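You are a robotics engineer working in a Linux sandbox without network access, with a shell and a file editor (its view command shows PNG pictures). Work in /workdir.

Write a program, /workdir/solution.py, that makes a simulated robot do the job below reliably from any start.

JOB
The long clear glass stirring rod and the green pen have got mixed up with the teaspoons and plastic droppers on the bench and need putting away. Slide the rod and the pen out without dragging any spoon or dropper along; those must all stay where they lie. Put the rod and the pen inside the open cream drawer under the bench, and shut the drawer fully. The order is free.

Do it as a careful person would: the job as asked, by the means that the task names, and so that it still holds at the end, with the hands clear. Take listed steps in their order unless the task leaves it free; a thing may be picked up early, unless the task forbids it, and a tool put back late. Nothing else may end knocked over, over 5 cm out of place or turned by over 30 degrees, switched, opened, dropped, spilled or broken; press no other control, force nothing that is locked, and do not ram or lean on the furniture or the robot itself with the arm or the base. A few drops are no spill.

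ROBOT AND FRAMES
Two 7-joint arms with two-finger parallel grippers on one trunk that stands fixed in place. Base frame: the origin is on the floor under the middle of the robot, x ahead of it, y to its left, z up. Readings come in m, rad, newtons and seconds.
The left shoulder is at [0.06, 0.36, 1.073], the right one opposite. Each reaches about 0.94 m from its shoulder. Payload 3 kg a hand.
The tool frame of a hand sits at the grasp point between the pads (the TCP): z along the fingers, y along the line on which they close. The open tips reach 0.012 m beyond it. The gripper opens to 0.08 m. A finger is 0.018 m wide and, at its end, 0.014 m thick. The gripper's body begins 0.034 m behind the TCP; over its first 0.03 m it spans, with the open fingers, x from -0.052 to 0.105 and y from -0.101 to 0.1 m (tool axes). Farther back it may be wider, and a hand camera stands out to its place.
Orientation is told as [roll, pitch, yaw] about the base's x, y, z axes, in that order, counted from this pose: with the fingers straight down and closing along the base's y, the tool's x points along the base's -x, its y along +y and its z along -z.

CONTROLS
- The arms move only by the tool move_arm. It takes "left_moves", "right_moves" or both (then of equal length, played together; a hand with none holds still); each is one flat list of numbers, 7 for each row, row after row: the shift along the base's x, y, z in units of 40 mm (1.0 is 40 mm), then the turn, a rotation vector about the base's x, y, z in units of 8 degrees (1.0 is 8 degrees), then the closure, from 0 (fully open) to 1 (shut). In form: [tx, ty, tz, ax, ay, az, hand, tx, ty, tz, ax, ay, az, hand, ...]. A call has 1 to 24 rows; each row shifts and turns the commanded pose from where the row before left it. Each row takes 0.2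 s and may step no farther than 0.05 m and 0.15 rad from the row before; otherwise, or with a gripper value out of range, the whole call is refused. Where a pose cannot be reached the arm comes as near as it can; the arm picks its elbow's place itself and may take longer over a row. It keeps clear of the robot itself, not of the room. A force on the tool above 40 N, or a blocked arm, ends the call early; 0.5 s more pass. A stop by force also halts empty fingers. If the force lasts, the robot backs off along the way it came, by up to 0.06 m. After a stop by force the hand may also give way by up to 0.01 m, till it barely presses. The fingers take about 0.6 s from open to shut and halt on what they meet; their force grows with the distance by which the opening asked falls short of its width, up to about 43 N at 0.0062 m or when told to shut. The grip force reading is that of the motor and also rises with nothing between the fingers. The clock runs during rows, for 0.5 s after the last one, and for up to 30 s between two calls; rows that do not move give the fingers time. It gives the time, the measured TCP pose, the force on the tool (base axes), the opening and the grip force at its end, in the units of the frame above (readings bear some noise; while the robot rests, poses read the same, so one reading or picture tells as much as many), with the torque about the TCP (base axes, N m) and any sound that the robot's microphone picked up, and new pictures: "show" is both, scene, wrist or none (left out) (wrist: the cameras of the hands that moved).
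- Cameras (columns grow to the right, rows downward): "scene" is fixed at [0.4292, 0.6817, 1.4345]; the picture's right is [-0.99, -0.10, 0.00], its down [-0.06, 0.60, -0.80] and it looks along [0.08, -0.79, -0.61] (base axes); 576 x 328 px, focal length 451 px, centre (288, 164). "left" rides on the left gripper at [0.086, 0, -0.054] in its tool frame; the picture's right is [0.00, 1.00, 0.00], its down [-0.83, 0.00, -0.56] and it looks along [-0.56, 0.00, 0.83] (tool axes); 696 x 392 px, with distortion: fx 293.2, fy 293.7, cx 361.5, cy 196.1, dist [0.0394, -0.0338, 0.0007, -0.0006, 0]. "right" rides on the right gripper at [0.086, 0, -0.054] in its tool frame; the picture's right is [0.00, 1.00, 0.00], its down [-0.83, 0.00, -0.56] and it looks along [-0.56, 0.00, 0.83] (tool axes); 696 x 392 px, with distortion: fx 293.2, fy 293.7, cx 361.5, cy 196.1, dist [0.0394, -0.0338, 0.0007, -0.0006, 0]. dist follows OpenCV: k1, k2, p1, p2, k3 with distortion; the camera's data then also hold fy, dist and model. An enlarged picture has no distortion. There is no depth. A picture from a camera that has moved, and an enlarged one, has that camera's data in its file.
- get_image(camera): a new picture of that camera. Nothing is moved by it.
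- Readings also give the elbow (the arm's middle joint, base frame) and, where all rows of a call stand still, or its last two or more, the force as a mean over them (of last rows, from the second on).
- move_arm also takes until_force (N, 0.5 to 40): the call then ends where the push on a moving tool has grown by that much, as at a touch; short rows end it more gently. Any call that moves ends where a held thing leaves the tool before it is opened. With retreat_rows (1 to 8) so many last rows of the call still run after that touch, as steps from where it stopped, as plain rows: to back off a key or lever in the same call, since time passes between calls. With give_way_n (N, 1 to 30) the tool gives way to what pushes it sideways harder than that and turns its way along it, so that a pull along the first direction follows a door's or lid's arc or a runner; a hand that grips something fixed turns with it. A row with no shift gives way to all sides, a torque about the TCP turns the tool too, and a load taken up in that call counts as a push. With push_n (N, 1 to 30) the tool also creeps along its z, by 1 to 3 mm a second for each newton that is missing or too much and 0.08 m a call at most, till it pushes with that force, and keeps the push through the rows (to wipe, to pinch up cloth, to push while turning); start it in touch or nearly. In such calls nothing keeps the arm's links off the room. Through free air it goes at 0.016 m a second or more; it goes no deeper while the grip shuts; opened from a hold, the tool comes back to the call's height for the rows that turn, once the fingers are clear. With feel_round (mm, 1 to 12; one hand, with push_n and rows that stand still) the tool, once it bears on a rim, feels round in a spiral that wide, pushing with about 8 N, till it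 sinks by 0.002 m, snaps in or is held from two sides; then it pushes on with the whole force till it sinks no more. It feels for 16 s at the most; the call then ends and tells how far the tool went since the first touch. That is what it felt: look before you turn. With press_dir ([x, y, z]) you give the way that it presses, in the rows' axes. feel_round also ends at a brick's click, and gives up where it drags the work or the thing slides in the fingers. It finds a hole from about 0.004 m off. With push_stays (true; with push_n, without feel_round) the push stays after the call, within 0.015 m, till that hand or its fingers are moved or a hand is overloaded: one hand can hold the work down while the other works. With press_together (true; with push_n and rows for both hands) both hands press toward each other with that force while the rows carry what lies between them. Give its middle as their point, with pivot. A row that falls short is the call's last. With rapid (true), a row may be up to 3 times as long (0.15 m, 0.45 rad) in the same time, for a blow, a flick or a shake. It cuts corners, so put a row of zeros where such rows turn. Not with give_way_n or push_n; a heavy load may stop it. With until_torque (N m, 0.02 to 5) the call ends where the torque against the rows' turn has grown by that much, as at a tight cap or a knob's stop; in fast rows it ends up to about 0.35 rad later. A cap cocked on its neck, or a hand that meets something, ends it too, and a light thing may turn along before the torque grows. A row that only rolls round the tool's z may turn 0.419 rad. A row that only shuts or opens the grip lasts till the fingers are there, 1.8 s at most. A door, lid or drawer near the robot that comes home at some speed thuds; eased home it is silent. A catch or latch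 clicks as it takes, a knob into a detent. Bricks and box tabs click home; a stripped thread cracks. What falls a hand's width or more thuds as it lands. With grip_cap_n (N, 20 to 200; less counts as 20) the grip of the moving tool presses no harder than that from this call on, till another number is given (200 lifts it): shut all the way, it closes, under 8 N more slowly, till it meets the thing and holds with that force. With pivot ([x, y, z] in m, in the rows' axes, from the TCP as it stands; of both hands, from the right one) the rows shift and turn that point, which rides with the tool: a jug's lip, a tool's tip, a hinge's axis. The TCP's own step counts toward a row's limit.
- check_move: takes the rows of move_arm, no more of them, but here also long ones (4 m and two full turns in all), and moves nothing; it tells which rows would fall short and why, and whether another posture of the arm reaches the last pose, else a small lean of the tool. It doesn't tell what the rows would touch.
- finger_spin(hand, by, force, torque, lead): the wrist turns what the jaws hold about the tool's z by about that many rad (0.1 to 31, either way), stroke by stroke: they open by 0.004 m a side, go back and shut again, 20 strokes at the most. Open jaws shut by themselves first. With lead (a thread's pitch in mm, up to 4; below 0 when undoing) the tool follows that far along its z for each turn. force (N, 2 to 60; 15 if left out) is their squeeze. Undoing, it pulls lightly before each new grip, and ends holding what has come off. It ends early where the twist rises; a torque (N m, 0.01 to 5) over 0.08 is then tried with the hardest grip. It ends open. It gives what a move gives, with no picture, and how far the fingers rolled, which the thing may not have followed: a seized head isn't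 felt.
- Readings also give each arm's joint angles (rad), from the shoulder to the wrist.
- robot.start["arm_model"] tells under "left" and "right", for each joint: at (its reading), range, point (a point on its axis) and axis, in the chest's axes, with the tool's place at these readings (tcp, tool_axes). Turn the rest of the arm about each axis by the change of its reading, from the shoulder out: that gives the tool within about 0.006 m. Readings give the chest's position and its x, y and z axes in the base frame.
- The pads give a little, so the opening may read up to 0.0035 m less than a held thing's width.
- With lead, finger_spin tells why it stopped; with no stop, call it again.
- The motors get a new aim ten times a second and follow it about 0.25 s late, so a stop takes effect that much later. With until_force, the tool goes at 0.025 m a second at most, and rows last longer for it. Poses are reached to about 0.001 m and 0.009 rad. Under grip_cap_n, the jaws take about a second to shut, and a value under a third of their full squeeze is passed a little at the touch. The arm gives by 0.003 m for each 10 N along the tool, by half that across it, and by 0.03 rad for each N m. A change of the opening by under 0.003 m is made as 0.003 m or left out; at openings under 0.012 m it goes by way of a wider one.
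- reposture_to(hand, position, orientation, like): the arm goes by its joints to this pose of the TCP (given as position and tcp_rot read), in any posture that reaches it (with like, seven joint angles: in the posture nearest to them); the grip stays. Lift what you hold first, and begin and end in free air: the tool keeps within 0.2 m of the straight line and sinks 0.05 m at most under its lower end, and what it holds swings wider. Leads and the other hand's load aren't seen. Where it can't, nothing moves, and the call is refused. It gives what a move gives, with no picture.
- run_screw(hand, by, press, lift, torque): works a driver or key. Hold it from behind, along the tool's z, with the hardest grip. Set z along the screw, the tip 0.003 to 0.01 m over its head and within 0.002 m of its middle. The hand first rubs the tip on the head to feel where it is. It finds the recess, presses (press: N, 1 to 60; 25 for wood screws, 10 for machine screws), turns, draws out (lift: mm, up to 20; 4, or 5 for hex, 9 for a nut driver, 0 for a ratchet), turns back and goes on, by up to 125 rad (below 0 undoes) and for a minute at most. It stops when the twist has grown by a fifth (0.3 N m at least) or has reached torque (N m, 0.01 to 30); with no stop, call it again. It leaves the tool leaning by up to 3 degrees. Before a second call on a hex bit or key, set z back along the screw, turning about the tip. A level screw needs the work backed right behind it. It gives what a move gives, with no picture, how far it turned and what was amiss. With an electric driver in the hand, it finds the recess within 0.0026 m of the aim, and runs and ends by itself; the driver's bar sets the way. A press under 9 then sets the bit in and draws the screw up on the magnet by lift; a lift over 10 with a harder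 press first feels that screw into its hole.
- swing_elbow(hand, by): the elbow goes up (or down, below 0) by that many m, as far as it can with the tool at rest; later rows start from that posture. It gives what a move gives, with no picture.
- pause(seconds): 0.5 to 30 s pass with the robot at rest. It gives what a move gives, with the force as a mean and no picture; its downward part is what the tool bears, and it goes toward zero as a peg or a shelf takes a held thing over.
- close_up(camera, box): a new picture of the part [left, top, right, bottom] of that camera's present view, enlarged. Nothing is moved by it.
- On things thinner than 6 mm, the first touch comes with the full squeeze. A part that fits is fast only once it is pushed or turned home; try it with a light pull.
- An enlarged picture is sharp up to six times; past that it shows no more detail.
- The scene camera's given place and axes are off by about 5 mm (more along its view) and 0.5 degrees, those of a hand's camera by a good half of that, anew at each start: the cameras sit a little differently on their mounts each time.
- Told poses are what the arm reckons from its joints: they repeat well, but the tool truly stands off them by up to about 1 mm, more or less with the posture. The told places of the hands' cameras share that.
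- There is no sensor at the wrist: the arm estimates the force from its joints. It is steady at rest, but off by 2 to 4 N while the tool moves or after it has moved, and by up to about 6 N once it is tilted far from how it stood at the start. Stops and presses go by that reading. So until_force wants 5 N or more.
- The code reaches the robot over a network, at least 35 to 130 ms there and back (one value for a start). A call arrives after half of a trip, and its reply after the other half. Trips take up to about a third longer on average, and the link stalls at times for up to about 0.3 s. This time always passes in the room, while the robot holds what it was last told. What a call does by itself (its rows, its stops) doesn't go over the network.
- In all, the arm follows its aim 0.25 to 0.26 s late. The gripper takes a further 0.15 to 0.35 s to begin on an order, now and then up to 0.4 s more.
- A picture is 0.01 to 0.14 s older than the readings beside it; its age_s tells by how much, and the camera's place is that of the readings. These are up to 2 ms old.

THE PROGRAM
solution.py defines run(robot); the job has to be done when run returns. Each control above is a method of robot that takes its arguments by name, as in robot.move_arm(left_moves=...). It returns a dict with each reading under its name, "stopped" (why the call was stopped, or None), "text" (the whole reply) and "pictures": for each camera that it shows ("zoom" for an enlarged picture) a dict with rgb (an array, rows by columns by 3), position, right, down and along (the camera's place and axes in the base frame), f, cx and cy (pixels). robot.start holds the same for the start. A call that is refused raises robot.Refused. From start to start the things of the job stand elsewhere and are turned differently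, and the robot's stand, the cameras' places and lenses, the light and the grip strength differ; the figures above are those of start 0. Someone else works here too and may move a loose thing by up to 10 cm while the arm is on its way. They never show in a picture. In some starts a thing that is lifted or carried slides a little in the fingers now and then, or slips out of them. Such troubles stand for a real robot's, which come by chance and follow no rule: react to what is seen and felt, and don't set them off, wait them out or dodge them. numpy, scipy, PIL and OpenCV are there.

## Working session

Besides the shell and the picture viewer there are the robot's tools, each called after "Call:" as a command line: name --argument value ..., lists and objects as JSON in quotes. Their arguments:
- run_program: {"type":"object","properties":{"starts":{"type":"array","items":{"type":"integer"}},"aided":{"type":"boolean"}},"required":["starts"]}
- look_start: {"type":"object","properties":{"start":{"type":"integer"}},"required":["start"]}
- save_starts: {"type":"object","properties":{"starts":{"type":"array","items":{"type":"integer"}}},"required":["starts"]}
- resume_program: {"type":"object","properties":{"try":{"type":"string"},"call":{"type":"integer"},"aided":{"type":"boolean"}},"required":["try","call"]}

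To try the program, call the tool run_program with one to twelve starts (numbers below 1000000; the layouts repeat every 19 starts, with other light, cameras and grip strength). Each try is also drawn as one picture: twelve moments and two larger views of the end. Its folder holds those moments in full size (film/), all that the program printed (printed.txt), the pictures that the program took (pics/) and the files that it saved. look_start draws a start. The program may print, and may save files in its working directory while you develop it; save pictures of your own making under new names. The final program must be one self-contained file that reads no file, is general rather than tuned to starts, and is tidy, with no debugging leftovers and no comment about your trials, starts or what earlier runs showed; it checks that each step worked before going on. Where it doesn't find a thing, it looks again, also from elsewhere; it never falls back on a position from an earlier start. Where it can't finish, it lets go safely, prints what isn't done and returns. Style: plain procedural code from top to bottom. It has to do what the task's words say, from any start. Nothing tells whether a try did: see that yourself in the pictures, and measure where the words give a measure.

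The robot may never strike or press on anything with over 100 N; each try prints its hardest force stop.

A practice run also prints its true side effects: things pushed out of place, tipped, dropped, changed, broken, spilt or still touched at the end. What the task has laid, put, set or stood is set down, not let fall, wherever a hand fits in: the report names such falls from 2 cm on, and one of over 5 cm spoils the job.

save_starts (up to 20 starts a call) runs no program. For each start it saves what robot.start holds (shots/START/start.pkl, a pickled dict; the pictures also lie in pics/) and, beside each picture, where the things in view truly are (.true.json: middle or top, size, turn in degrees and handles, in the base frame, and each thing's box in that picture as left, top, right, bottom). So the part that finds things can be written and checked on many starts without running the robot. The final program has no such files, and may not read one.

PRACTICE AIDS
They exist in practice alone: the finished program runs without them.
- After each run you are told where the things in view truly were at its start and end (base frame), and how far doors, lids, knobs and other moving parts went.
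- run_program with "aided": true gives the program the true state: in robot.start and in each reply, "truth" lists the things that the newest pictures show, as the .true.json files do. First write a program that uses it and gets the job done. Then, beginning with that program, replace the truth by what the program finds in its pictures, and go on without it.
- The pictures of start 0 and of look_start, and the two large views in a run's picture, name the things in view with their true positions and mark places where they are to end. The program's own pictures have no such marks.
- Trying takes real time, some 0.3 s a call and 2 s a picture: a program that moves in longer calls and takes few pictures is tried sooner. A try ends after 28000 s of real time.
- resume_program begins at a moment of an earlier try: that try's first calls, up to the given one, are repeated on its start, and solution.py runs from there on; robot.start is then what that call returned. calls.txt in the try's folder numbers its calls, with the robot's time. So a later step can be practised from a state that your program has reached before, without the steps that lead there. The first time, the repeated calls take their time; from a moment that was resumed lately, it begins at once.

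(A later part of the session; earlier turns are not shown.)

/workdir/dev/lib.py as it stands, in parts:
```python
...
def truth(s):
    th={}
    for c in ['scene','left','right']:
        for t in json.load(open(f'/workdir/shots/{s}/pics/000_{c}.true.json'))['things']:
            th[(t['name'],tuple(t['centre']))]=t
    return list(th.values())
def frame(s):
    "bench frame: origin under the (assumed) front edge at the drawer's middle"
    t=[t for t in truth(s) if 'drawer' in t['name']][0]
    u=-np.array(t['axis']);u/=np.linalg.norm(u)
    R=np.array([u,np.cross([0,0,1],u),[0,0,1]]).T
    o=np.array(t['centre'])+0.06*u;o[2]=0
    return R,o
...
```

```bash
cd /workdir/dev; ls; ls parts; cat build.py; cat parts/10_head.py parts/20_camera.py parts/30_bench.py
```

```text
a1.py
a2.py
a3.py
a4.py
a5.py
a6.py
base.py
build.py
calib_views.py
hough3.py
lib.py
m0.png
m1.png
m2.png
m3.png
m4.png
mont.py
parts
r.png
sheet.py
sol.py
summ.py
t_bench.py
t_things.py
views.pkl
10_head.py
20_camera.py
30_bench.py
40_things.py
50_room.py
60_move.py
import glob
src=''.join(open(f).read() for f in sorted(glob.glob('/workdir/dev/parts/*.py')))
open('/workdir/dev/sol.py','w').write(src)
"""Put the glass stirring rod and the green pen into the drawer and shut it.

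Places are reckoned in the bench frame, which is found in the pictures: its
origin is on the floor under the bench's front edge, at the drawer's middle;
u runs into the bench, v to the left along the edge and z up.
"""
import cv2
import numpy as np
from scipy.ndimage import distance_transform_edt
from scipy.optimize import least_squares, minimize
from scipy.spatial.transform import Rotation

HANDS = ("left", "right")
# The pen is reckoned about the middle of its green barrel, and so longer than it is.
THINGS = {"pen": {"length": 0.18, "thick": 0.012}, "rod": {"length": 0.25, "thick": 0.007}}

# The furniture, as boxes (u0, u1, v0, v1, z0, z1) in the bench frame.
BENCH_Z = 0.80
BENCH_TOP = (0.0, 0.75, -2.0, 2.0, 0.775, BENCH_Z)
ON_BENCH = [
    (0.16, 0.60, 0.06, 0.367, 0.81, 1.24),      # grey instrument
    (0.17, 0.60, 0.41, 0.80, 0.81, 1.29),       # cream instrument
    (0.13, 0.16, -0.22, -0.188, 0.80, 1.33),    # shelf posts
    (0.13, 0.16, 0.87, 0.90, 0.80, 1.33),
    (0.03, 0.09, -0.348, -0.288, 0.80, 1.16),   # leg of the stand
]
OVER_BENCH = [
    (0.132, 0.16, 0.083, 0.113, 0.845, 0.875),  # flow dial
    (0.134, 0.16, 0.208, 0.292, 0.874, 0.98),   # tube loops
    (0.14, 0.17, 0.55, 0.69, 0.874, 1.05),
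    (0.125, 0.16, 0.29, 0.37, 1.07, 1.16),      # gauge
    (0.11, 0.70, -0.23, 0.91, 1.32, 2.0),       # shelf
    (0.02, 0.70, -1.2, -0.288, 0.80, 2.0),      # stand
]
UNDER_BENCH = (0.02, 0.70, -2.0, 2.0, 0.733, 0.775)

# The drawer. u is told for the shut drawer, whose front has its face at FRONT_U.
FRONT_U, FRONT_THICK, FRONT_TOP, FRONT_HALF = 0.03, 0.019, 0.722, 0.245
INSIDE_U, INSIDE_HALF, FLOOR_Z, WALL_TOP = 0.058, 0.21, 0.5825, 0.694
STOCK_U = 0.33                                  # the boxes at its back begin here
HANDLE_U, HANDLE_Z = -0.009, 0.662

# The robot, in its base frame and in the tool frame.
PLATE = (-0.20, 0.18, -0.49, 0.49, 0.69, 0.74)
SHOULDER = {"left": np.array([0.06, 0.36, 1.073]), "right": np.array([0.06, -0.36, 1.073])}
FINGERS_DOWN = np.diag([-1.0, 1.0, -1.0])
TIP = 0.012
PAD_CORNER = np.array([0.009, 0.0091, -0.0048])  # y counted from the pad's face


class Trouble(Exception):
    """A step could not be done."""


# ---------------------------------------------------------------- geometry

def turn_z(angle):
    return Rotation.from_euler("z", angle).as_matrix()


def project(picture, points):
    """Pixels of points, and whether they lie in the picture."""
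    offset = np.asarray(points, float) - picture["position"]
    depth = offset @ picture["along"]
    x = offset @ picture["right"] / np.maximum(depth, 1e-3)
    y = offset @ picture["down"] / np.maximum(depth, 1e-3)
    r2 = np.minimum(x * x + y * y, 3.0)
    k1, k2, p1, p2, k3 = picture["dist"]
    gain = 1 + r2 * (k1 + r2 * (k2 + r2 * k3))
    column = picture["cx"] + picture["f"] * (x * gain + 2 * p1 * x * y + p2 * (r2 + 2 * x * x))
    row = picture["cy"] + picture["fy"] * (y * gain + p1 * (r2 + 2 * y * y) + 2 * p2 * x * y)
    height, width = picture["rgb"].shape[:2]
    seen = (depth > 0.01) & (r2 < 2.2)
    seen &= (column > 2) & (column < width - 2) & (row > 2) & (row < height - 2)
    return np.stack([column, row], -1), seen


def sample(image, pixels):
    """The image's values at pixels, which come as a 2-D array of (column, row)."""
    pixels = (pixels - 0.5).astype(np.float32)
    return cv2.remap(image, pixels[..., 0], pixels[..., 1], cv2.INTER_LINEAR,
                     borderMode=cv2.BORDER_REPLICATE)


def hidden(picture, points, boxes, grow=0.0):
    """Whether one of the boxes stands between the camera and each point."""
    way = points - picture["position"]
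    inverse = 1 / np.where(np.abs(way) < 1e-9, 1e-9, way)
    blocked = np.zeros(points.shape[:-1], bool)
    for box in boxes:
        low = (np.array(box[0::2]) - grow - picture["position"]) * inverse
        high = (np.array(box[1::2]) + grow - picture["position"]) * inverse
        enter = np.minimum(low, high).max(-1)
        leave = np.maximum(low, high).min(-1)
        blocked |= (enter < leave) & (leave > 0) & (enter < 1)
    return blocked


# ---------------------------------------------------------------- cameras

def told_pose(reply, hand):
    """The tool's place and axes in the base frame."""
    axes = Rotation.from_euler("xyz", reply[hand + "_tcp_rot"]).as_matrix() @ FINGERS_DOWN
    return np.array(reply[hand + "_position"]), axes


def read_picture(reply, hand, mount_error):
    """A hand's picture in the base frame, with the part that the fingers leave free."""
    picture = dict(reply["pictures"][hand])
    place, axes = told_pose(reply, hand)
    picture["position"] = picture["position"] + axes @ mount_error
    picture.setdefault("fy", picture["f"])
    picture.setdefault("dist", np.zeros(5))
    picture["log"] = np.log(picture["rgb"].astype(np.float32).mean(2) + 15)
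    covered = np.zeros(picture["log"].shape, np.uint8)
    outline = [(-0.002, 0.013), (0.016, 0.013), (0.017, -0.005), (0.029, -0.02),
               (0.03, -0.034), (-0.002, -0.034)]
    for side in (-1, 1):
        finger = [(x, side * (reply[hand + "_opening"] / 2 + y), z)
                  for x in (-0.012, 0.012) for y, z in outline]
        pixels = project(picture, place + np.array(finger) @ axes.T)[0]
        cv2.fillConvexPoly(covered, cv2.convexHull(pixels.astype(np.int32)), 1)
    picture["free"] = (1 - covered).astype(np.float32)
    return picture


def camera_mount_error(reply, hand):
    """How far the camera sits off its told place (tool axes), by the pads' corners."""
    picture = read_picture(reply, hand, np.zeros(3))
    place, axes = told_pose(reply, hand)
    straight, slanted = np.zeros((2, 141, 141), np.float32)
    cv2.line(straight, (70, 12), (70, 66), 1 / 55)
    cv2.line(slanted, (66, 74), (40, 100), 1 / 27)
    outward, back = np.meshgrid(*[np.arange(-140, 141) * 0.0002] * 2)
    expected, found = [], []
    for side in (-1, 1):
        corner = (PAD_CORNER + [0, reply[hand + "_opening"] / 2, 0]) * [1, side, 1]
        patch = corner + np.stack([0 * back, side * outward, -back], -1)
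        pixels = project(picture, place + patch @ axes.T)[0]
        down, across = np.gradient(cv2.GaussianBlur(sample(picture["log"], pixels), (0, 0), 2))
        fit = (np.maximum(cv2.matchTemplate(across, straight, cv2.TM_CCORR), 0)
               * np.maximum(cv2.matchTemplate(across + down, slanted, cv2.TM_CCORR), 0))
        row, column = np.unravel_index(fit.argmax(), fit.shape)
        expected.append(place + axes @ corner)
        found.append(pixels[row + 70, column + 70])
    fit = least_squares(lambda e: (project(picture, expected - axes @ e)[0] - found).ravel(),
                        np.zeros(3), x_scale=0.001)
    trusted = np.abs(fit.fun).max() < 3 and np.linalg.norm(fit.x) < 0.016
    return fit.x if trusted else np.zeros(3)


def in_frame(picture, frame):
    """The same picture with its camera told in the frame (x, y, yaw)."""
    axes = turn_z(frame[2])
    moved = {key: picture[key] @ axes for key in ("right", "down", "along")}
    moved["position"] = (picture["position"] - [frame[0], frame[1], 0]) @ axes
    return {**picture, **moved}


def look_up(picture, image, points):
    """The image's values at points in space, and whether they are in free view."""
    pixels, seen = project(picture, points)
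    return sample(image, pixels), seen & (sample(picture["free"], pixels) > 0.99)


def level_grid(us, vs, z):
    u, v = np.meshgrid(us, vs, indexing="ij")
    return np.stack([u, v, np.full_like(u, z)], -1)


# ---------------------------------------------------------------- finding the furniture

def find_bench_edge(pictures):
    """A frame on the line where the dark bench top begins."""
    best = (-np.inf, None)
    us, vs = np.arange(0.2, 1.0, 0.004), np.arange(-0.9, 0.9, 0.02)
    for yaw in np.radians(np.arange(-70, 70.1, 1.0)):
        score = np.zeros(len(us) - 6)
        for picture in pictures:
            turned = in_frame(picture, (0, 0, yaw))
            light, seen = look_up(turned, picture["log"], level_grid(us, vs, BENCH_TOP[4]))
            step = np.clip(light[:-6] - light[6:], -0.8, 0.8) + np.clip(
                light[2:-4] - light[4:-2], -0.8, 0.8)
            score += (step * (seen[:-6] & seen[6:])).sum(1)
        if score.max() > best[0]:
            u = us[score.argmax() + 3]
            best = (score.max(), np.array([u * np.cos(yaw), u * np.sin(yaw), yaw]))
    return best[1]


def slide_frame(frame, v):
    return frame + [-v * np.sin(frame[2]), v * np.cos(frame[2]), 0]


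def outline_match(pictures, frame):
    """How well the light furniture and the dark bench top lie where the frame puts them."""
    grid = level_grid(np.arange(0.02, 0.4, 0.012), np.arange(-0.3, 0.85, 0.008), BENCH_Z)
    lights, covers = [], []
    for picture in pictures:
        picture = in_frame(picture, frame)
        light, seen = look_up(picture, picture["log"], grid)
        if seen.sum() > 50:
            lights.append(light[seen] - np.percentile(light[seen], 20))
            covers.append(hidden(picture, grid[seen], ON_BENCH))
    if not lights or np.concatenate(covers).std() < 0.2:
        return 0.0
    return np.corrcoef(np.minimum(np.concatenate(lights), 0.8), np.concatenate(covers))[0, 1]


def edge_contrast(picture, image, points, to_light):
    """The summed step in brightness across edge points, toward their light side."""
    blocked = hidden(picture, points, ON_BENCH + [BENCH_TOP], grow=-0.003)
    light, seen = look_up(picture, image, np.stack([points + to_light, points - to_light]))
    return ((light[0] - light[1]) * (seen.all(0) & ~blocked)).sum()


def refine_frame(pictures, frame):
    """Fit the frame to the bench's edge and to the outlines of what stands on it."""
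    along, up = np.arange(-0.5, 0.8, 0.01), np.arange(0.82, 0.95, 0.004)
    edges = [((0.004, v, 0.775), (-1, 0, -1)) for v in along]
    edges += [((0.16, v, 0.81), (1, 0, 1)) for v in along if 0.07 < v < 0.36]
    edges += [((0.17, v, 0.81), (1, 0, 1)) for v in along if 0.42 < v < 0.79]
    for u, v, side in ((0.163, 0.061, 1), (0.163, 0.366, -1), (0.172, 0.411, 1),
                       (0.131, -0.22, 1), (0.159, -0.189, -1)):
        edges += [((u, v, z), (0, side, 0)) for z in up]
    points, to_light = np.array(edges).transpose(1, 0, 2)
    for blur, reach in ((3.0, 0.004), (1.0, 0.001)):
        images = [cv2.GaussianBlur(picture["log"], (0, 0), blur) for picture in pictures]

        def misfit(trial):
            return -sum(edge_contrast(in_frame(picture, trial), image, points, to_light * reach)
                        for picture, image in zip(pictures, images))

        simplex = frame + np.vstack([np.zeros(3), np.diag([1, 1, 2]) * 2 * reach])
        frame = minimize(misfit, frame, method="Nelder-Mead",
                         options={"initial_simplex": simplex, "xatol": 1e-4, "fatol": 0.1}).x
    return frame


def fit_bench(pictures):
    """The bench frame (x, y, yaw) that the pictures show, and how well it fits (0 to 1)."""
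    edge = find_bench_edge(pictures)
    frames = [slide_frame(edge, v) for v in np.arange(-0.7, 0.7, 0.008)]
    frame = refine_frame(pictures, max(frames, key=lambda f: outline_match(pictures, f)))
    return frame, outline_match(pictures, frame)
```

```bash
cd /workdir/dev; cat parts/40_things.py parts/50_room.py parts/60_move.py
```

```text
# ---------------------------------------------------------------- finding the things
# A found thing is a dict: middle (u, v), angle (0 along the bench's edge), whole.

def lengthwise(angle):
    return np.array([-np.sin(angle), np.cos(angle)])


def crosswise(angle):
    return np.array([np.cos(angle), np.sin(angle)])


def top_view(picture, area, z, boxes):
    """The area (u0, u1, v0, v1) at height z as seen from above, 1 mm to a pixel."""
    grid = level_grid(np.arange(*area[:2], 0.001), np.arange(*area[2:], 0.001), z)
    rgb, seen = look_up(picture, picture["rgb"].astype(np.float32), grid)
    seen[seen] = ~hidden(picture, grid[seen], boxes, grow=0.003)
    if seen.sum() < 2000:
        return None
    left, top, width, height = cv2.boundingRect(seen.astype(np.uint8))
    crop = np.s_[top:top + height, left:left + width]
    rgb, seen = rgb[crop], seen[crop]
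    light = np.log(rgb.mean(2) + 15)
    nearest = distance_transform_edt(~seen, return_distances=False, return_indices=True)
    filled = np.clip((light[tuple(nearest)] - 2.6) * 80, 0, 255).astype(np.uint8)
    ground = cv2.medianBlur(filled, 51) / np.float32(80) + 2.6
    return {"places": grid[crop][..., :2], "rgb": rgb, "seen": seen, "light": light,
            "excess": (light - ground) * seen, "camera": picture["position"], "z": z}


def bench_view(picture):
    return top_view(picture, (0.0, 0.4, -0.4, 0.85), BENCH_Z + 0.004, ON_BENCH + OVER_BENCH)


def strip(view, image, middle, angle, across, along):
    """The view's image on a turned grid about middle: a row for each step across."""
    origin = (middle + across[0] * crosswise(angle) + along[0] * lengthwise(angle)
              - view["places"][0, 0])
    matrix = np.c_[(along[1] - along[0]) * lengthwise(angle),
                   (across[1] - across[0]) * crosswise(angle), origin][::-1] * 1000
    return cv2.warpAffine(image, matrix, (len(along), len(across)),
                          flags=cv2.INTER_LINEAR | cv2.WARP_INVERSE_MAP)


def find_pen(view):
    """The pen, by its green barrel; its middle is that of the barrel."""
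    red, green, blue = cv2.GaussianBlur(view["rgb"], (0, 0), 1.0).transpose(2, 0, 1)
    greenness = (green - np.maximum(red, blue)) / (green + 15)
    mask = (greenness > np.median(greenness[view["seen"]]) + 0.11) & view["seen"]
    mask = cv2.morphologyEx(mask.astype(np.uint8), cv2.MORPH_CLOSE, np.ones((9, 9), np.uint8))
    count, labels, stats, _ = cv2.connectedComponentsWithStats(mask)
    for label in sorted(range(1, count), key=lambda k: -stats[k, cv2.CC_STAT_AREA]):
        places = view["places"][labels == label]
        if len(places) < 250:
            break
        way = np.linalg.svd(places - places.mean(0), full_matrices=False)[2][0]
        angle = (np.arctan2(-way[0], way[1]) + np.pi / 2) % np.pi - np.pi / 2
        along = (places - places.mean(0)) @ lengthwise(angle)
        length = np.ptp(along)
        if 0.045 < length < 0.115 and len(places) * 1e-6 / length < 0.02:
            middle = places.mean(0) + (along.min() + along.max()) / 2 * lengthwise(angle)
            return {"middle": middle, "angle": angle, "whole": length > 0.075}
    return None


def band_contrast(view, middle, angle, across, along):
    """How much lighter a band of the rod's width is than both its sides, and where that shows."""
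    seen = view["seen"].astype(np.float32)
    weight = cv2.blur(strip(view, seen, middle, angle, across, along), (5, 3))
    light = cv2.blur(strip(view, view["light"] * seen, middle, angle, across, along), (5, 3))
    light = np.where(weight > 0.6, light / np.maximum(weight, 0.6), np.nan)
    inner = np.minimum(np.roll(light, 2, 0), np.roll(light, -2, 0))
    outer = np.fmax(np.roll(light, 8, 0), np.roll(light, -8, 0))
    return np.nan_to_num(inner - outer), ~np.isnan(inner - outer)


def find_rod(view):
    """The rod: a faint, straight band of its length that is no spoon or dropper."""
    solid = cv2.morphologyEx((view["excess"] > 0.62).astype(np.uint8), cv2.MORPH_OPEN,
                             np.ones((5, 5), np.uint8))
    solid = cv2.dilate(solid, np.ones((11, 11), np.uint8)).astype(np.float32)

    def best_line(middle, angles, across, along):
        best = (-np.inf,)
        for angle in angles:
            contrast, shows = band_contrast(view, middle, angle, across, along)
            vote = (np.tanh(contrast / 0.08) - 0.3) * shows
            vote[strip(view, solid, middle, angle, across, along) > 0.5] = -0.6
            size = (round(THINGS["rod"]["length"] / (along[1] - along[0])), 1)
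            score = cv2.blur(vote.astype(np.float32), size, borderType=cv2.BORDER_CONSTANT)
            row, column = np.unravel_index(score.argmax(), score.shape)
            if score[row, column] > best[0]:
                place = middle + across[row] * crosswise(angle) + along[column] * lengthwise(angle)
                share = shows[row, max(0, column - size[0] // 2):column + size[0] // 2].sum()
                best = (score[row, column], place, angle, share / size[0])
        return best

    corners = view["places"][0, 0], view["places"][-1, -1]
    half = np.linalg.norm(corners[1] - corners[0]) / 2 + 0.02
    score, middle, angle, share = best_line(
        np.mean(corners, 0), np.radians(np.arange(-90, 90, 1.5)),
        np.arange(-half, half, 0.001), np.arange(-half, half, 0.004))
    score, middle, angle, share = best_line(
        middle, angle + np.radians(np.arange(-2, 2.1, 0.25)),
        np.arange(-0.02, 0.02, 0.001), np.arange(-0.25, 0.25, 0.002))
    return {"middle": middle, "angle": angle, "whole": share > 0.9, "score": score, "share": share}


# ---------------------------------------------------------------- room for the arm
# A pose is (u, v, z, yaw, pitch). At yaw 0 the fingers close along the bench's edge
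# and the camera faces the bench; below pitch 0 the fingers point toward the bench.

def pose_axes(pose):
    return Rotation.from_euler("yz", [pose[4], pose[3]]).as_matrix() @ FINGERS_DOWN


def to_base(job, points):
    return points @ turn_z(job["frame"][2]).T + [*job["frame"][:2], 0]


def to_bench(job, points):
    return (points - [*job["frame"][:2], 0]) @ turn_z(job["frame"][2])


def changed(pose, **parts):
    pose = np.array(pose, float)
    for name, value in parts.items():
        pose[("u", "v", "z", "yaw", "pitch").index(name)] = value
    return pose


def subdivide(poses, step, turn):
    """The poses after the first, with more between them so that no step is too long."""
    fine = []
    for a, b in zip(poses, poses[1:]):
        count = max(np.linalg.norm(b[:3] - a[:3]) / step, np.linalg.norm(b[3:] - a[3:]) / turn)
        fine += list(np.linspace(a, b, max(1, int(np.ceil(count))) + 1)[1:])
    return fine


def box_balls(box, radius, spacing):
    """Balls (x, y, z, radius) that line a box from inside."""
    ticks = [np.linspace(a + radius, b - radius, 2 + int((b - a - 2 * radius) / spacing))
             for a, b in zip(box[0::2], box[1::2])]
    points = np.stack(np.meshgrid(*ticks), -1).reshape(-1, 3)
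    outer = ((points == points.min(0)) | (points == points.max(0))).any(1)
    return np.c_[points[outer], np.full(outer.sum(), radius)]


HAND_BALLS = np.vstack([
    box_balls((-0.032, 0.032, -0.101, 0.101, -0.10, -0.034), 0.008, 0.018),  # body
    box_balls((-0.052, -0.03, -0.02, 0.02, -0.075, -0.034), 0.004, 0.018),   # its back
    box_balls((0.065, 0.112, -0.023, 0.023, -0.088, -0.036), 0.008, 0.018),  # camera
    box_balls((-0.035, 0.035, -0.088, 0.088, -0.16, -0.10), 0.02, 0.025),    # flange
    [(0, 0, z, 0.048) for z in np.arange(-0.25, -0.11, 0.02)],               # wrist
])


def wrist_place(job, hand, pose):
    """The point where the forearm ends, and the shoulder, in the bench frame."""
    shoulder, pointing = to_bench(job, SHOULDER[hand]), pose_axes(pose)[:, 2]
    top = pose[:3] - 0.207 * pointing
    back = shoulder + [0, 0, 0.3] - top
    back -= (back @ pointing) * pointing
    return top + 0.088 * back / np.linalg.norm(back), shoulder


def strain(job, hand, pose):
    """0 for an easy pose; 1 and more where the arm or its last joint nears its limit."""
    wrist, shoulder = wrist_place(job, hand, pose)
    way = pose[:3] - shoulder
    roll = (pose[3] - np.arctan2(way[1], way[0])) * (1 if hand == "left" else -1)
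    return max(0, (np.linalg.norm(wrist - shoulder) - 0.62) / 0.085,
               (roll - 1.4) / 0.5, (-3.0 - roll) / 0.5)


def drawer_boxes(out):
    """The parts of the drawer when it stands out by that much."""
    front = FRONT_U - out
    return [(front, front + FRONT_THICK, -FRONT_HALF, FRONT_HALF, 0.55, FRONT_TOP),
            (front, INSIDE_U - out, -INSIDE_HALF, INSIDE_HALF, 0.55, WALL_TOP),
            (front, 0.5, INSIDE_HALF, INSIDE_HALF + 0.014, 0.55, WALL_TOP),
            (front, 0.5, -INSIDE_HALF - 0.014, -INSIDE_HALF, 0.55, WALL_TOP),
            (STOCK_U - out, 0.5, -INSIDE_HALF, INSIDE_HALF, 0.55, 0.645)]


def gap_to_boxes(balls, boxes):
    boxes = np.array(boxes)
    outside = np.maximum(boxes[:, 0::2] - balls[:, None, :3], balls[:, None, :3] - boxes[:, 1::2])
    distance = np.linalg.norm(np.maximum(outside, 0), axis=2) + np.minimum(outside.max(2), 0)
    return (distance.min(1) - balls[:, 3]).min()


def clearance(job, hand, poses, out=None):
    """The least gap between the furniture and the hand, wrist or forearm at these poses."""
    boxes = ON_BENCH + OVER_BENCH + [BENCH_TOP, UNDER_BENCH]
    boxes = boxes + drawer_boxes(job["drawer_out"] if out is None else out)
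    least = np.inf
    for pose in poses:
        wrist, shoulder = wrist_place(job, hand, pose)
        forearm = shoulder + [0, 0, 0.3] - wrist
        forearm /= np.linalg.norm(forearm)
        inward = np.cross([0, 0, 1], forearm) * (1 if hand == "left" else -1)
        arm = [(*(wrist + along * forearm + aside * inward), 0.057)
               for along in (0, 0.08, 0.16) for aside in (0, 0.07)]
        tool = np.c_[pose[:3] + HAND_BALLS[:, :3] @ pose_axes(pose).T, HAND_BALLS[:, 3]]
        balls = np.vstack([tool, arm])
        in_base = np.c_[to_base(job, balls[:, :3]), balls[:, 3]]
        least = min(least, gap_to_boxes(balls, boxes), gap_to_boxes(in_base, [PLATE]))
    return least


# ---------------------------------------------------------------- moving

def present_pose(job, hand):
    """The hand's pose, with its yaw counted the way the wrist has turned."""
    place, axes = told_pose(job["now"], hand)
    axes = turn_z(job["frame"][2]).T @ axes
    yaw = np.arctan2(-axes[0, 1], axes[1, 1])
    yaw += 2 * np.pi * np.round((job["yaw"][hand] - yaw) / (2 * np.pi))
    pitch = np.arctan2(-axes[2, 0], -axes[2, 2])
    return np.array([*to_bench(job, place), yaw, -pitch])


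def rows_for(job, hand, poses, openings):
    """One row for each pose, counted from where the hand is."""
    place, axes = told_pose(job["now"], hand)
    rows = []
    for pose, opening in zip(poses, openings):
        next_place, next_axes = to_base(job, pose[:3]), turn_z(job["frame"][2]) @ pose_axes(pose)
        turn = Rotation.from_matrix(next_axes @ axes.T).as_rotvec(degrees=True)
        rows.append([*(next_place - place) / 0.04, *turn / 8, np.clip(1 - opening / 0.08, 0, 1)])
        place, axes = next_place, next_axes
    return np.array(rows)


def play(job, hand, rows, **options):
    """Run the rows, in as many calls as it takes; tell why they were stopped, if so."""
    for first in range(0, len(rows), 24):
        flat = rows[first:first + 24].ravel().tolist()
        job["now"] = job["robot"].move_arm(**{hand + "_moves": flat}, **options)
        job["yaw"][hand] = present_pose(job, hand)[3]
        if job["now"]["stopped"]:
            return job["now"]["stopped"]
    return None


def move(job, hand, poses, step=0.04, **options):
    """Go through the poses; tell why the move was stopped, if so."""
    fine = subdivide([present_pose(job, hand), *poses], step, 0.12)
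    fine.append(fine[-1])
    rows = rows_for(job, hand, fine, [job["opening"][hand]] * len(fine))
    return play(job, hand, rows, **options)


def arrive(job, hand, poses, step=0.04):
    """Go through the poses in free air, and check that the hand got there."""
    stopped = move(job, hand, poses, step)
    miss = present_pose(job, hand) - poses[-1]
    if stopped or np.linalg.norm(miss[:3]) > 0.008 or np.abs(miss[3:]).max() > 0.06:
        raise Trouble(f"the {hand} hand did not get where it was sent ({stopped})")


def set_fingers(job, hand, opening, by=0.08):
    """Open or shut the fingers, by that much for each row, and tell how wide they are."""
    widths = np.arange(job["now"][hand + "_opening"] - by, max(opening, 0.015), -by)
    rows = np.zeros((len(widths) + 4, 7))
    rows[:, 6] = np.clip(1 - np.r_[widths, [opening] * 4] / 0.08, 0, 1)
    job["opening"][hand] = opening
    play(job, hand, rows)
    return job["now"][hand + "_opening"]


def in_reach(job, hand, poses):
    """Whether the robot says that the hand can go through the poses."""
    fine = subdivide([present_pose(job, hand), *poses], 1.0, 1.5)
    rows = rows_for(job, hand, fine, [job["opening"][hand]] * len(fine))
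    reply = job["robot"].check_move(**{hand + "_moves": rows.ravel().tolist()})
    return "fall short" not in reply["text"]


def route(job, hand, start, goal):
    """Poses that lead from start to goal clear of the furniture, or None."""
    def way_out(pose, height):
        raised = changed(pose, z=max(pose[2], BENCH_Z + 0.04))
        back = changed(raised, u=min(pose[0], -0.03))
        return [raised, back, changed(back, z=max(raised[2], height), pitch=0)]

    needed = min(0.02, clearance(job, hand, [start, goal]) - 0.002)
    ways = [[goal]] if min(start[2], goal[2]) > BENCH_Z + 0.035 else []
    ways += [way_out(start, height) + way_out(goal, height)[::-1] + [goal]
             for height in (0.87, 0.95)]
    for way in ways:
        if clearance(job, hand, subdivide([start, *way], 0.015, 0.12)) >= needed:
            return way
    return None


def travel(job, hand, goal):
    way = route(job, hand, present_pose(job, hand), goal)
    if way is None:
        raise Trouble(f"the {hand} hand has no clear way")
    arrive(job, hand, way)


def park(job, hand):
    """Bring the hand to rest beside the robot, clear of the work."""
    place = to_bench(job, SHOULDER[hand] * [0, 1.25, 0] + [0.33, 0, 1.05])
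    goal = np.array([*place, -job["frame"][2], 0])
    if np.linalg.norm(present_pose(job, hand) - goal) > 0.03:
        travel(job, hand, goal)


def use_hand(job, hand):
    """Clear the other hand away for this one."""
    park(job, HANDS[1 - HANDS.index(hand)])


def look(job, hand):
    """A new picture of the hand's camera, in the bench frame."""
    reply = {**job["now"], "pictures": job["robot"].get_image(camera=hand)["pictures"]}
    return in_frame(read_picture(reply, hand, job["mount_error"][hand]), job["frame"])
```

```bash
cd /workdir/dev; cat lib.py t_things.py sheet.py; tail -60 ../solution.py; ls ../runs; cat ../shots/0/pics/*scene*.true.json | head -120
```

```text
import json,pickle,cv2,numpy as np,glob,os
def load(s): return pickle.load(open(f'/workdir/shots/{s}/start.pkl','rb'))
def truth(s):
    th={}
    for c in ['scene','left','right']:
        for t in json.load(open(f'/workdir/shots/{s}/pics/000_{c}.true.json'))['things']:
            th[(t['name'],tuple(t['centre']))]=t
    return list(th.values())
def frame(s):
    "bench frame: origin under the (assumed) front edge at the drawer's middle"
    t=[t for t in truth(s) if 'drawer' in t['name']][0]
    u=-np.array(t['axis']);u/=np.linalg.norm(u)
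    R=np.array([u,np.cross([0,0,1],u),[0,0,1]]).T
    o=np.array(t['centre'])+0.06*u;o[2]=0
    return R,o
def project(p,X):
    X=np.asarray(X,float)-np.asarray(p['position'])
    z=X@np.asarray(p['along']);zz=np.where(z>1e-3,z,1e-3)
    x=X@np.asarray(p['right'])/zz;y=X@np.asarray(p['down'])/zz
    ok=z>1e-3
    if 'dist' in p and p['dist'] is not None:
        k1,k2,p1,p2,k3=p['dist'];r2=x*x+y*y;ok=ok&(r2<2.3)
        g=1+k1*r2+k2*r2*r2+k3*r2**3
        x,y=x*g+2*p1*x*y+p2*(r2+2*x*x),y*g+p1*(r2+2*y*y)+2*p2*x*y
    return np.stack([p['cx']+p['f']*x,p['cy']+p.get('fy',p['f'])*y],-1),ok
def ray(p,px):
    px=np.array(px,float).reshape(-1,1,2)
    K=np.array([[p['f'],0,p['cx']],[0,p.get('fy',p['f']),p['cy']],[0,0,1]])
    n=cv2.undistortPoints(px,K,np.array(p.get('dist',np.zeros(5)),float)).reshape(-1,2)
    d=n[:,:1]*np.array(p['right'])+n[:,1:]*np.array(p['down'])+np.array(p['along'])
    return d/np.linalg.norm(d,axis=1,keepdims=True)
def rect(p,R,o,z,ur,vr,res):
    U,V=np.meshgrid(np.arange(ur[1],ur[0],-res),np.arange(vr[1],vr[0],-res),indexing='ij')
    X=np.stack([U,V,np.full_like(U,z)],-1)@R.T+o
    px,ok=project(p,X);px[~ok]=-10
    return cv2.remap(p['rgb'],(px[...,0]-.5).astype('f4'),(px[...,1]-.5).astype('f4'),cv2.INTER_CUBIC)
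def grid(im,ur,vr,res,step=.05):
    im=im.copy()
    for u in np.arange(np.ceil(ur[0]/step)*step,ur[1],step):
        y=int(round((ur[1]-u)/res));cv2.line(im,(0,y),(8,y),(255,255,0),1);cv2.putText(im,f'{u:.2f}',(10,y+4),0,.35,(255,255,0))
        for v in np.arange(np.ceil(vr[0]/step)*step,vr[1],step):
            x=int(round((vr[1]-v)/res));cv2.circle(im,(x,y),1,(255,0,0),-1)
    for v in np.arange(np.ceil(vr[0]/step)*step,vr[1],step):
        x=int(round((vr[1]-v)/res));cv2.putText(im,f'{v:.2f}',(x-12,10),0,.35,(255,255,0))
    return im
def save(n,im): cv2.imwrite(n,np.ascontiguousarray(im[:,:,::-1]))
def loadpic(png):
    p=json.load(open(png[:-4]+'.json'));p['rgb']=cv2.imread(png)[:,:,::-1].copy()
    for k in ['position','right','down','along']: p[k]=np.array(p[k])
    return p
import lib,sol,pickle,numpy as np,cv2,glob,time,sys
def cases():
    for f in sorted(glob.glob('../runs/*/survey.pkl')):
        s=int(f.split('start')[1].split('/')[0])
        fr,me,data=pickle.load(open(f,'rb'))
        for k,(r,h) in enumerate(data[:-1]):
            yield f'sv{s}.{k}',sol.in_frame(sol.read_picture(r,h,me[h]),fr),fr,lib.truth(s%19)
    for s in range(int(sys.argv[1]),int(sys.argv[2])):
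        d=lib.load(s);R,o=lib.frame(s);fr=np.array([o[0],o[1],np.arctan2(R[1,0],R[0,0])])
        for h in sol.HANDS:
            yield f'{s}{h[0]}',sol.in_frame(sol.read_picture(d,h,sol.camera_mount_error(d,h)),fr),fr,lib.truth(s)
def err(t,tr,fr):
    c=sol.to_bench({'frame':fr},np.array(tr['centre']))[:2];a=np.radians(tr['yaw'])-fr[2]-np.pi/2
    d=t['middle']-c
    return 1e3*d@sol.crosswise(t['angle']),1e3*d@sol.lengthwise(t['angle']),(np.degrees(t['angle']-a)+90)%180-90
if __name__=='__main__':
  P=[];Rr=[]
  for n,p,fr,tr in cases():
    t=time.time();v=sol.bench_view(p);pen=sol.find_pen(v);rod=sol.find_rod(v);t=time.time()-t
    T={x['name']:x for x in tr}
    e=err(rod,T['stirring rod'],fr);good=abs(e[0])<6 and abs(e[2])<3
    Rr.append((good,rod['score'],rod['share'],*e,t))
    if pen: 
        ep=err(pen,T['pen'],fr)
        if pen['whole']: P.append(ep)
        if abs(ep[0])>4 or abs(ep[2])>4: print(n,'pen',np.round(ep,1),pen['whole'])
    if not good or rod['score']<.3*rod['share'] or (rod['whole'] and abs(e[1])>10): print(n,'rod',good,np.round([rod['score'],rod['share']],2),np.round(e,1))
  np.set_printoptions(precision=2,suppress=True)
  P=np.array(P);print(len(P),P.mean(0),P.std(0),np.abs(P[:,1]).mean())
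  Rr=np.array(Rr);g=Rr[(Rr[:,0]>0)&(Rr[:,2]>.9)];print(len(Rr),len(g),g.mean(0),g.std(0),g.min(0))
import cv2,sys,numpy as np
def sheet(files,cols=2,w=696,h=392,out='/workdir/dev/r.png'):
    ims=[]
    for f in files:
        im=cv2.imread(f);k=min(w/im.shape[1],h/im.shape[0]);im=cv2.resize(im,None,fx=k,fy=k,interpolation=cv2.INTER_AREA if k<1 else cv2.INTER_CUBIC)
        c=np.zeros((h,w,3),'u1');c[:min(h,im.shape[0]),:min(w,im.shape[1])]=im[:h,:w]
        cv2.putText(c,f.split('/')[-1][:-4],(4,14),0,.5,(0,0,255),1);ims.append(c)
    while len(ims)%cols: ims.append(np.zeros((h,w,3),'u1'))
    cv2.imwrite(out,np.vstack([np.hstack(ims[i:i+cols]) for i in range(0,len(ims),cols)]))
if __name__=='__main__':
    sheet(sys.argv[3:],int(sys.argv[1]),int(sys.argv[2]),int(int(sys.argv[2])*392/696))
    """Poses that lead from start to goal clear of the furniture, or None."""
    def way_out(pose, height):
        raised = changed(pose, z=max(pose[2], BENCH_Z + 0.04))
        back = changed(raised, u=min(pose[0], -0.03))
        return [raised, back, changed(back, z=max(raised[2], height), pitch=0)]

    needed = min(0.02, clearance(job, hand, [start, goal]) - 0.002)
    ways = [[goal]] if min(start[2], goal[2]) > BENCH_Z + 0.035 else []
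    ways += [way_out(start, height) + way_out(goal, height)[::-1] + [goal]
             for height in (0.87, 0.95)]
    for way in ways:
        if clearance(job, hand, subdivide([start, *way], 0.015, 0.12)) >= needed:
            return way
    return None


def travel(job, hand, goal):
    way = route(job, hand, present_pose(job, hand), goal)
    if way is None:
        raise Trouble(f"the {hand} hand has no clear way")
    arrive(job, hand, way)


def park(job, hand):
    """Bring the hand to rest beside the robot, clear of the work."""
    place = to_bench(job, SHOULDER[hand] * [0, 1.25, 0] + [0.33, 0, 1.05])
    goal = np.array([*place, -job["frame"][2], 0])
    if np.linalg.norm(present_pose(job, hand) - goal) > 0.03:
        travel(job, hand, goal)


def use_hand(job, hand):
    """Clear the other hand away for this one."""
    park(job, HANDS[1 - HANDS.index(hand)])


def look(job, hand):
    """A new picture of the hand's camera, in the bench frame."""
    reply = {**job["now"], "pictures": job["robot"].get_image(camera=hand)["pictures"]}
    return in_frame(read_picture(reply, hand, job["mount_error"][hand]), job["frame"])


import pickle
def run(robot):
    st=robot.start
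    job={'robot':robot,'now':st,'opening':{h:.08 for h in HANDS},'drawer_out':.25}
    job['mount_error']={h:camera_mount_error(st,h) for h in HANDS}
    job['frame'],q=fit_bench([read_picture(st,h,job['mount_error'][h]) for h in HANDS])
    job['yaw']={h:-job['frame'][2] for h in HANDS}
    print(job['frame'],q,[present_pose(job,h) for h in HANDS])
    data=[]
    for hand,pose in [('right',(-.03,-.05,1.0,0,-.12)),('left',(-.03,.38,1.0,0,-.12)),('left',(-.03,.13,1.0,0,-.12)),('left',(-.2,.05,.97,0,.15))]:
        pose=np.array(pose,float)
        print(hand,pose,strain(job,hand,pose),clearance(job,hand,[pose]))
        if strain(job,hand,pose)>1: continue
        use_hand(job,hand);travel(job,hand,pose)
        r=robot.get_image(camera=hand)
        print(np.round(present_pose(job,hand),3),job['now'][hand+'_joint angles'],[k for k in r][:5])
        data.append(({**job['now'],'pictures':r['pictures'],'truth':r['truth']},hand))
    pickle.dump((job['frame'],job['mount_error'],data),open('survey.pkl','wb'))
002_start0
006_start1
006_start12
006_start15
006_start17
006_start2
006_start7
{"time_s": 0.0, "things": [{"name": "stirring rod", "centre": [0.72, -0.068, 0.803], "size": [0.25, 0.007, 0.007], "yaw": -90.0, "tilt": 0, "foot_top_z": [0.8, 0.807], "box": [174, 147, 207, 219]}, {"name": "valves drawer", "centre": [0.61, -0.12, 0.622], "handles": [[0.417, -0.12, 0.662]], "moves": "slides", "axis": [-1.0, 0.0, 0.0], "now": 0.25, "shut_open": [0.0, 0.38], "box": [178, 141, 329, 328]}, {"name": "pen", "centre": [0.712, 0.158, 0.805], "size": [0.142, 0.012, 0.01], "yaw": 90.0, "tilt": 0, "foot_top_z": [0.8, 0.81], "box": [149, 229, 176, 289]}, {"name": "teaspoon", "centre": [0.836, -0.132, 0.807], "size": [0.14, 0.029, 0.014], "yaw": 149.0, "tilt": 0, "foot_top_z": [0.8, 0.814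], "handles": [[0.853, -0.142, 0.807]], "box": [134, 149, 172, 169]}, {"name": "dropper", "centre": [0.892, -0.28, 0.807], "size": [0.155, 0.013, 0.014], "yaw": 19.0, "tilt": 0, "foot_top_z": [0.8, 0.814], "box": [128, 118, 180, 128]}, {"name": "teaspoon", "centre": [0.725, -0.288, 0.807], "size": [0.14, 0.029, 0.014], "yaw": 70.0, "tilt": 0, "foot_top_z": [0.8, 0.814], "handles": [[0.718, -0.306, 0.807]], "box": [196, 114, 228, 138]}, {"name": "teaspoon", "centre": [0.725, 0.342, 0.807], "size": [0.14, 0.029, 0.014], "yaw": -70.0, "tilt": 0, "foot_top_z": [0.8, 0.814], "handles": [[0.718, 0.36, 0.807]], "box": [105, 309, 124, 328]}, {"name": "dropper", "centre": [0.77, 0.212, 0.807], "size": [0.155, 0.013, 0.014], "yaw": -100.0, "tilt": 0, "foot_top_z": [0.8, 0.814], "box": [91, 247, 143, 315]}, {"name": "left instrument stand flow dial", "centre": [0.82, -0.022, 0.86], "handles": [[0.813, -0.022, 0.86]], "moves": "turns", "axis": [1.0, 0.0, 0.0], "pivot": [0.83, -0.022, 0.86], "now": 0.0, "shut_open": [0.0, 240.0], "box": [129, 164, 143, 174]}, {"name": "left instrument stand zero dial", "centre": [0.84, 0.033, 1.174], "handles": [[0.833, 0.033, 1.174]], "moves": "turns", "axis": [1.0, 0.0, 0.0], "pivot": [0.85, 0.033, 1.174], "now": 120.0, "shut_open": [0.0, 240.0], "box": [60, 25, 80, 39]}, {"name": "left instrument stand range dial", "centre": [0.84, -0.022, 1.174], "handles": [[0.833, -0.022, 1.174]], "moves": "turns", "axis": [1.0, 0.0, 0.0], "pivot": [0.85, -0.022, 1.174], "now": 0.0, "shut_open": [0.0, 240.0], "box": [77, 13, 95, 26]}]}
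```

View /workdir/start0/pics/000_scene.png

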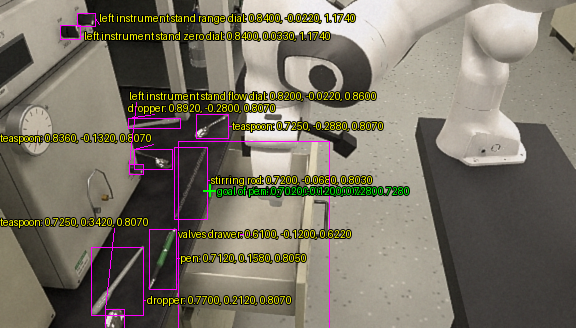

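View /workdir/start0/pics/000_left.png

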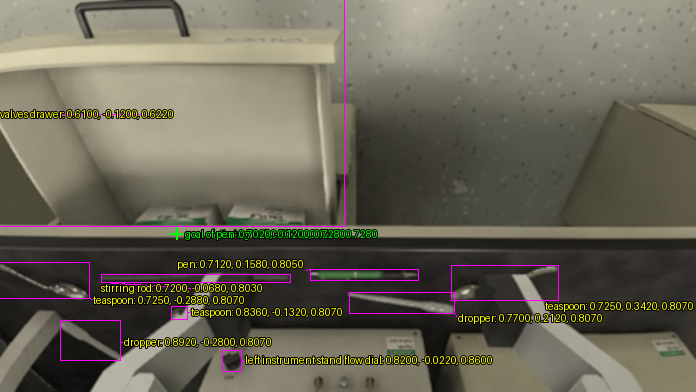

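```bash
cd /workdir/dev; cat a6.py; ls ../runs/006_start2 ../runs/006_start2/pics; python3 - <<'E'
import lib,numpy as np
for s in range(19):
    R,o=lib.frame(s);yaw=np.degrees(np.arctan2(R[1,0],R[0,0]))
    out=f'{s:2d} o=({o[0]:.2f},{o[1]:.2f}) {yaw:3.0f} '
    for t in lib.truth(s):
        if t['name'] in('pen','stirring rod'):
            c=(np.array(t['centre'])-o)@R;a=(t['yaw']-yaw-90+90)%180-90
            out+=f" {t['name'][-3:]} ({c[0]:.3f},{c[1]:.3f},{a:.0f})"
    print(out)
E
```

```text
import lib,sol,pickle,numpy as np,cv2
ims=[]
for s,k in [(1,2),(2,2),(7,2),(12,2),(15,2),(17,1)]:
    fr,me,data=pickle.load(open(f'../runs/006_start{s}/survey.pkl','rb'))
    r,h=data[k]
    p=sol.in_frame(sol.read_picture(r,h,me[h]),fr)
    g=sol.level_grid(np.arange(.26,-.02,-.001),np.arange(.5,-.25,-.001),.8035)
    im,seen=sol.look_up(p,p['rgb'],g)
    hid=sol.hidden(p,g,sol.ON_BENCH+sol.OVER_BENCH,.003)
    im=(255*(im/255.)**.6).astype('u1');im[~seen]=(0,0,90);im[hid,0]//=2
    ims.append(im)
lib.save('r.png',np.vstack([np.hstack(ims[i:i+2]) for i in (0,2,4)]))
../runs/006_start2:
calls.txt
film
film.png
pics
printed.txt
solution.py
survey.pkl

../runs/006_start2/pics:
000_left.json
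000_left.png
000_right.json
000_right.png
000_scene.json
000_scene.png
004_right.json
004_right.png
008_left.json
008_left.png
010_left.json
010_left.png
012_left.json
012_left.png
 0 o=(0.67,-0.12)  -0  rod (0.050,0.052,0) pen (0.042,0.278,0)
 1 o=(0.66,0.14)  45  rod (0.137,-0.015,6) pen (0.050,0.363,0)
 2 o=(0.62,-0.17)  -0  rod (0.166,-0.063,-20) pen (0.047,0.101,-7)
 3 o=(0.67,-0.12)  -0  rod (0.050,0.108,0) pen (0.050,0.358,0)
 4 o=(0.74,0.00)  45  rod (0.050,0.139,0) pen (0.023,0.344,1)
 5 o=(0.62,-0.22)  -0  rod (0.050,0.044,0) pen (0.017,0.281,-3)
 6 o=(0.57,-0.17)  -0  rod (0.050,0.070,0) pen (0.050,0.320,0)
 7 o=(0.67,-0.17)  -0  rod (0.006,0.096,-2) pen (0.021,0.314,-4)
 8 o=(0.62,-0.17)  -0  rod (0.050,0.146,0) pen (0.019,0.342,-5)
 9 o=(0.67,-0.17)  -0  rod (0.050,0.088,0) pen (0.018,0.334,-1)
10 o=(0.62,-0.12)  -0  rod (0.050,0.126,4) pen (0.050,0.340,0)
11 o=(0.62,-0.22)  -0  rod (0.050,0.175,0) pen (0.050,0.425,0)
12 o=(0.67,-0.17)  -0  rod (0.050,0.106,0) pen (0.041,0.345,-10)
13 o=(0.74,0.07)  45  rod (0.050,0.133,0) pen (0.050,0.383,0)
14 o=(0.62,-0.12)  -0  rod (0.050,0.143,0) pen (0.050,0.393,0)
15 o=(0.57,0.03)  -0  rod (0.037,0.088,-21) pen (0.028,0.309,0)
16 o=(0.52,-0.02)  -0  rod (0.050,0.090,0) pen (0.050,0.340,0)
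17 o=(0.56,0.39)  45  rod (0.044,0.029,-13) pen (0.050,0.247,22)
18 o=(0.62,-0.17)  -0  rod (0.030,0.182,-10) pen (0.050,0.428,0)
```

```bash
cd /workdir/dev; python3 a6.py
```

```text
(no output)
```

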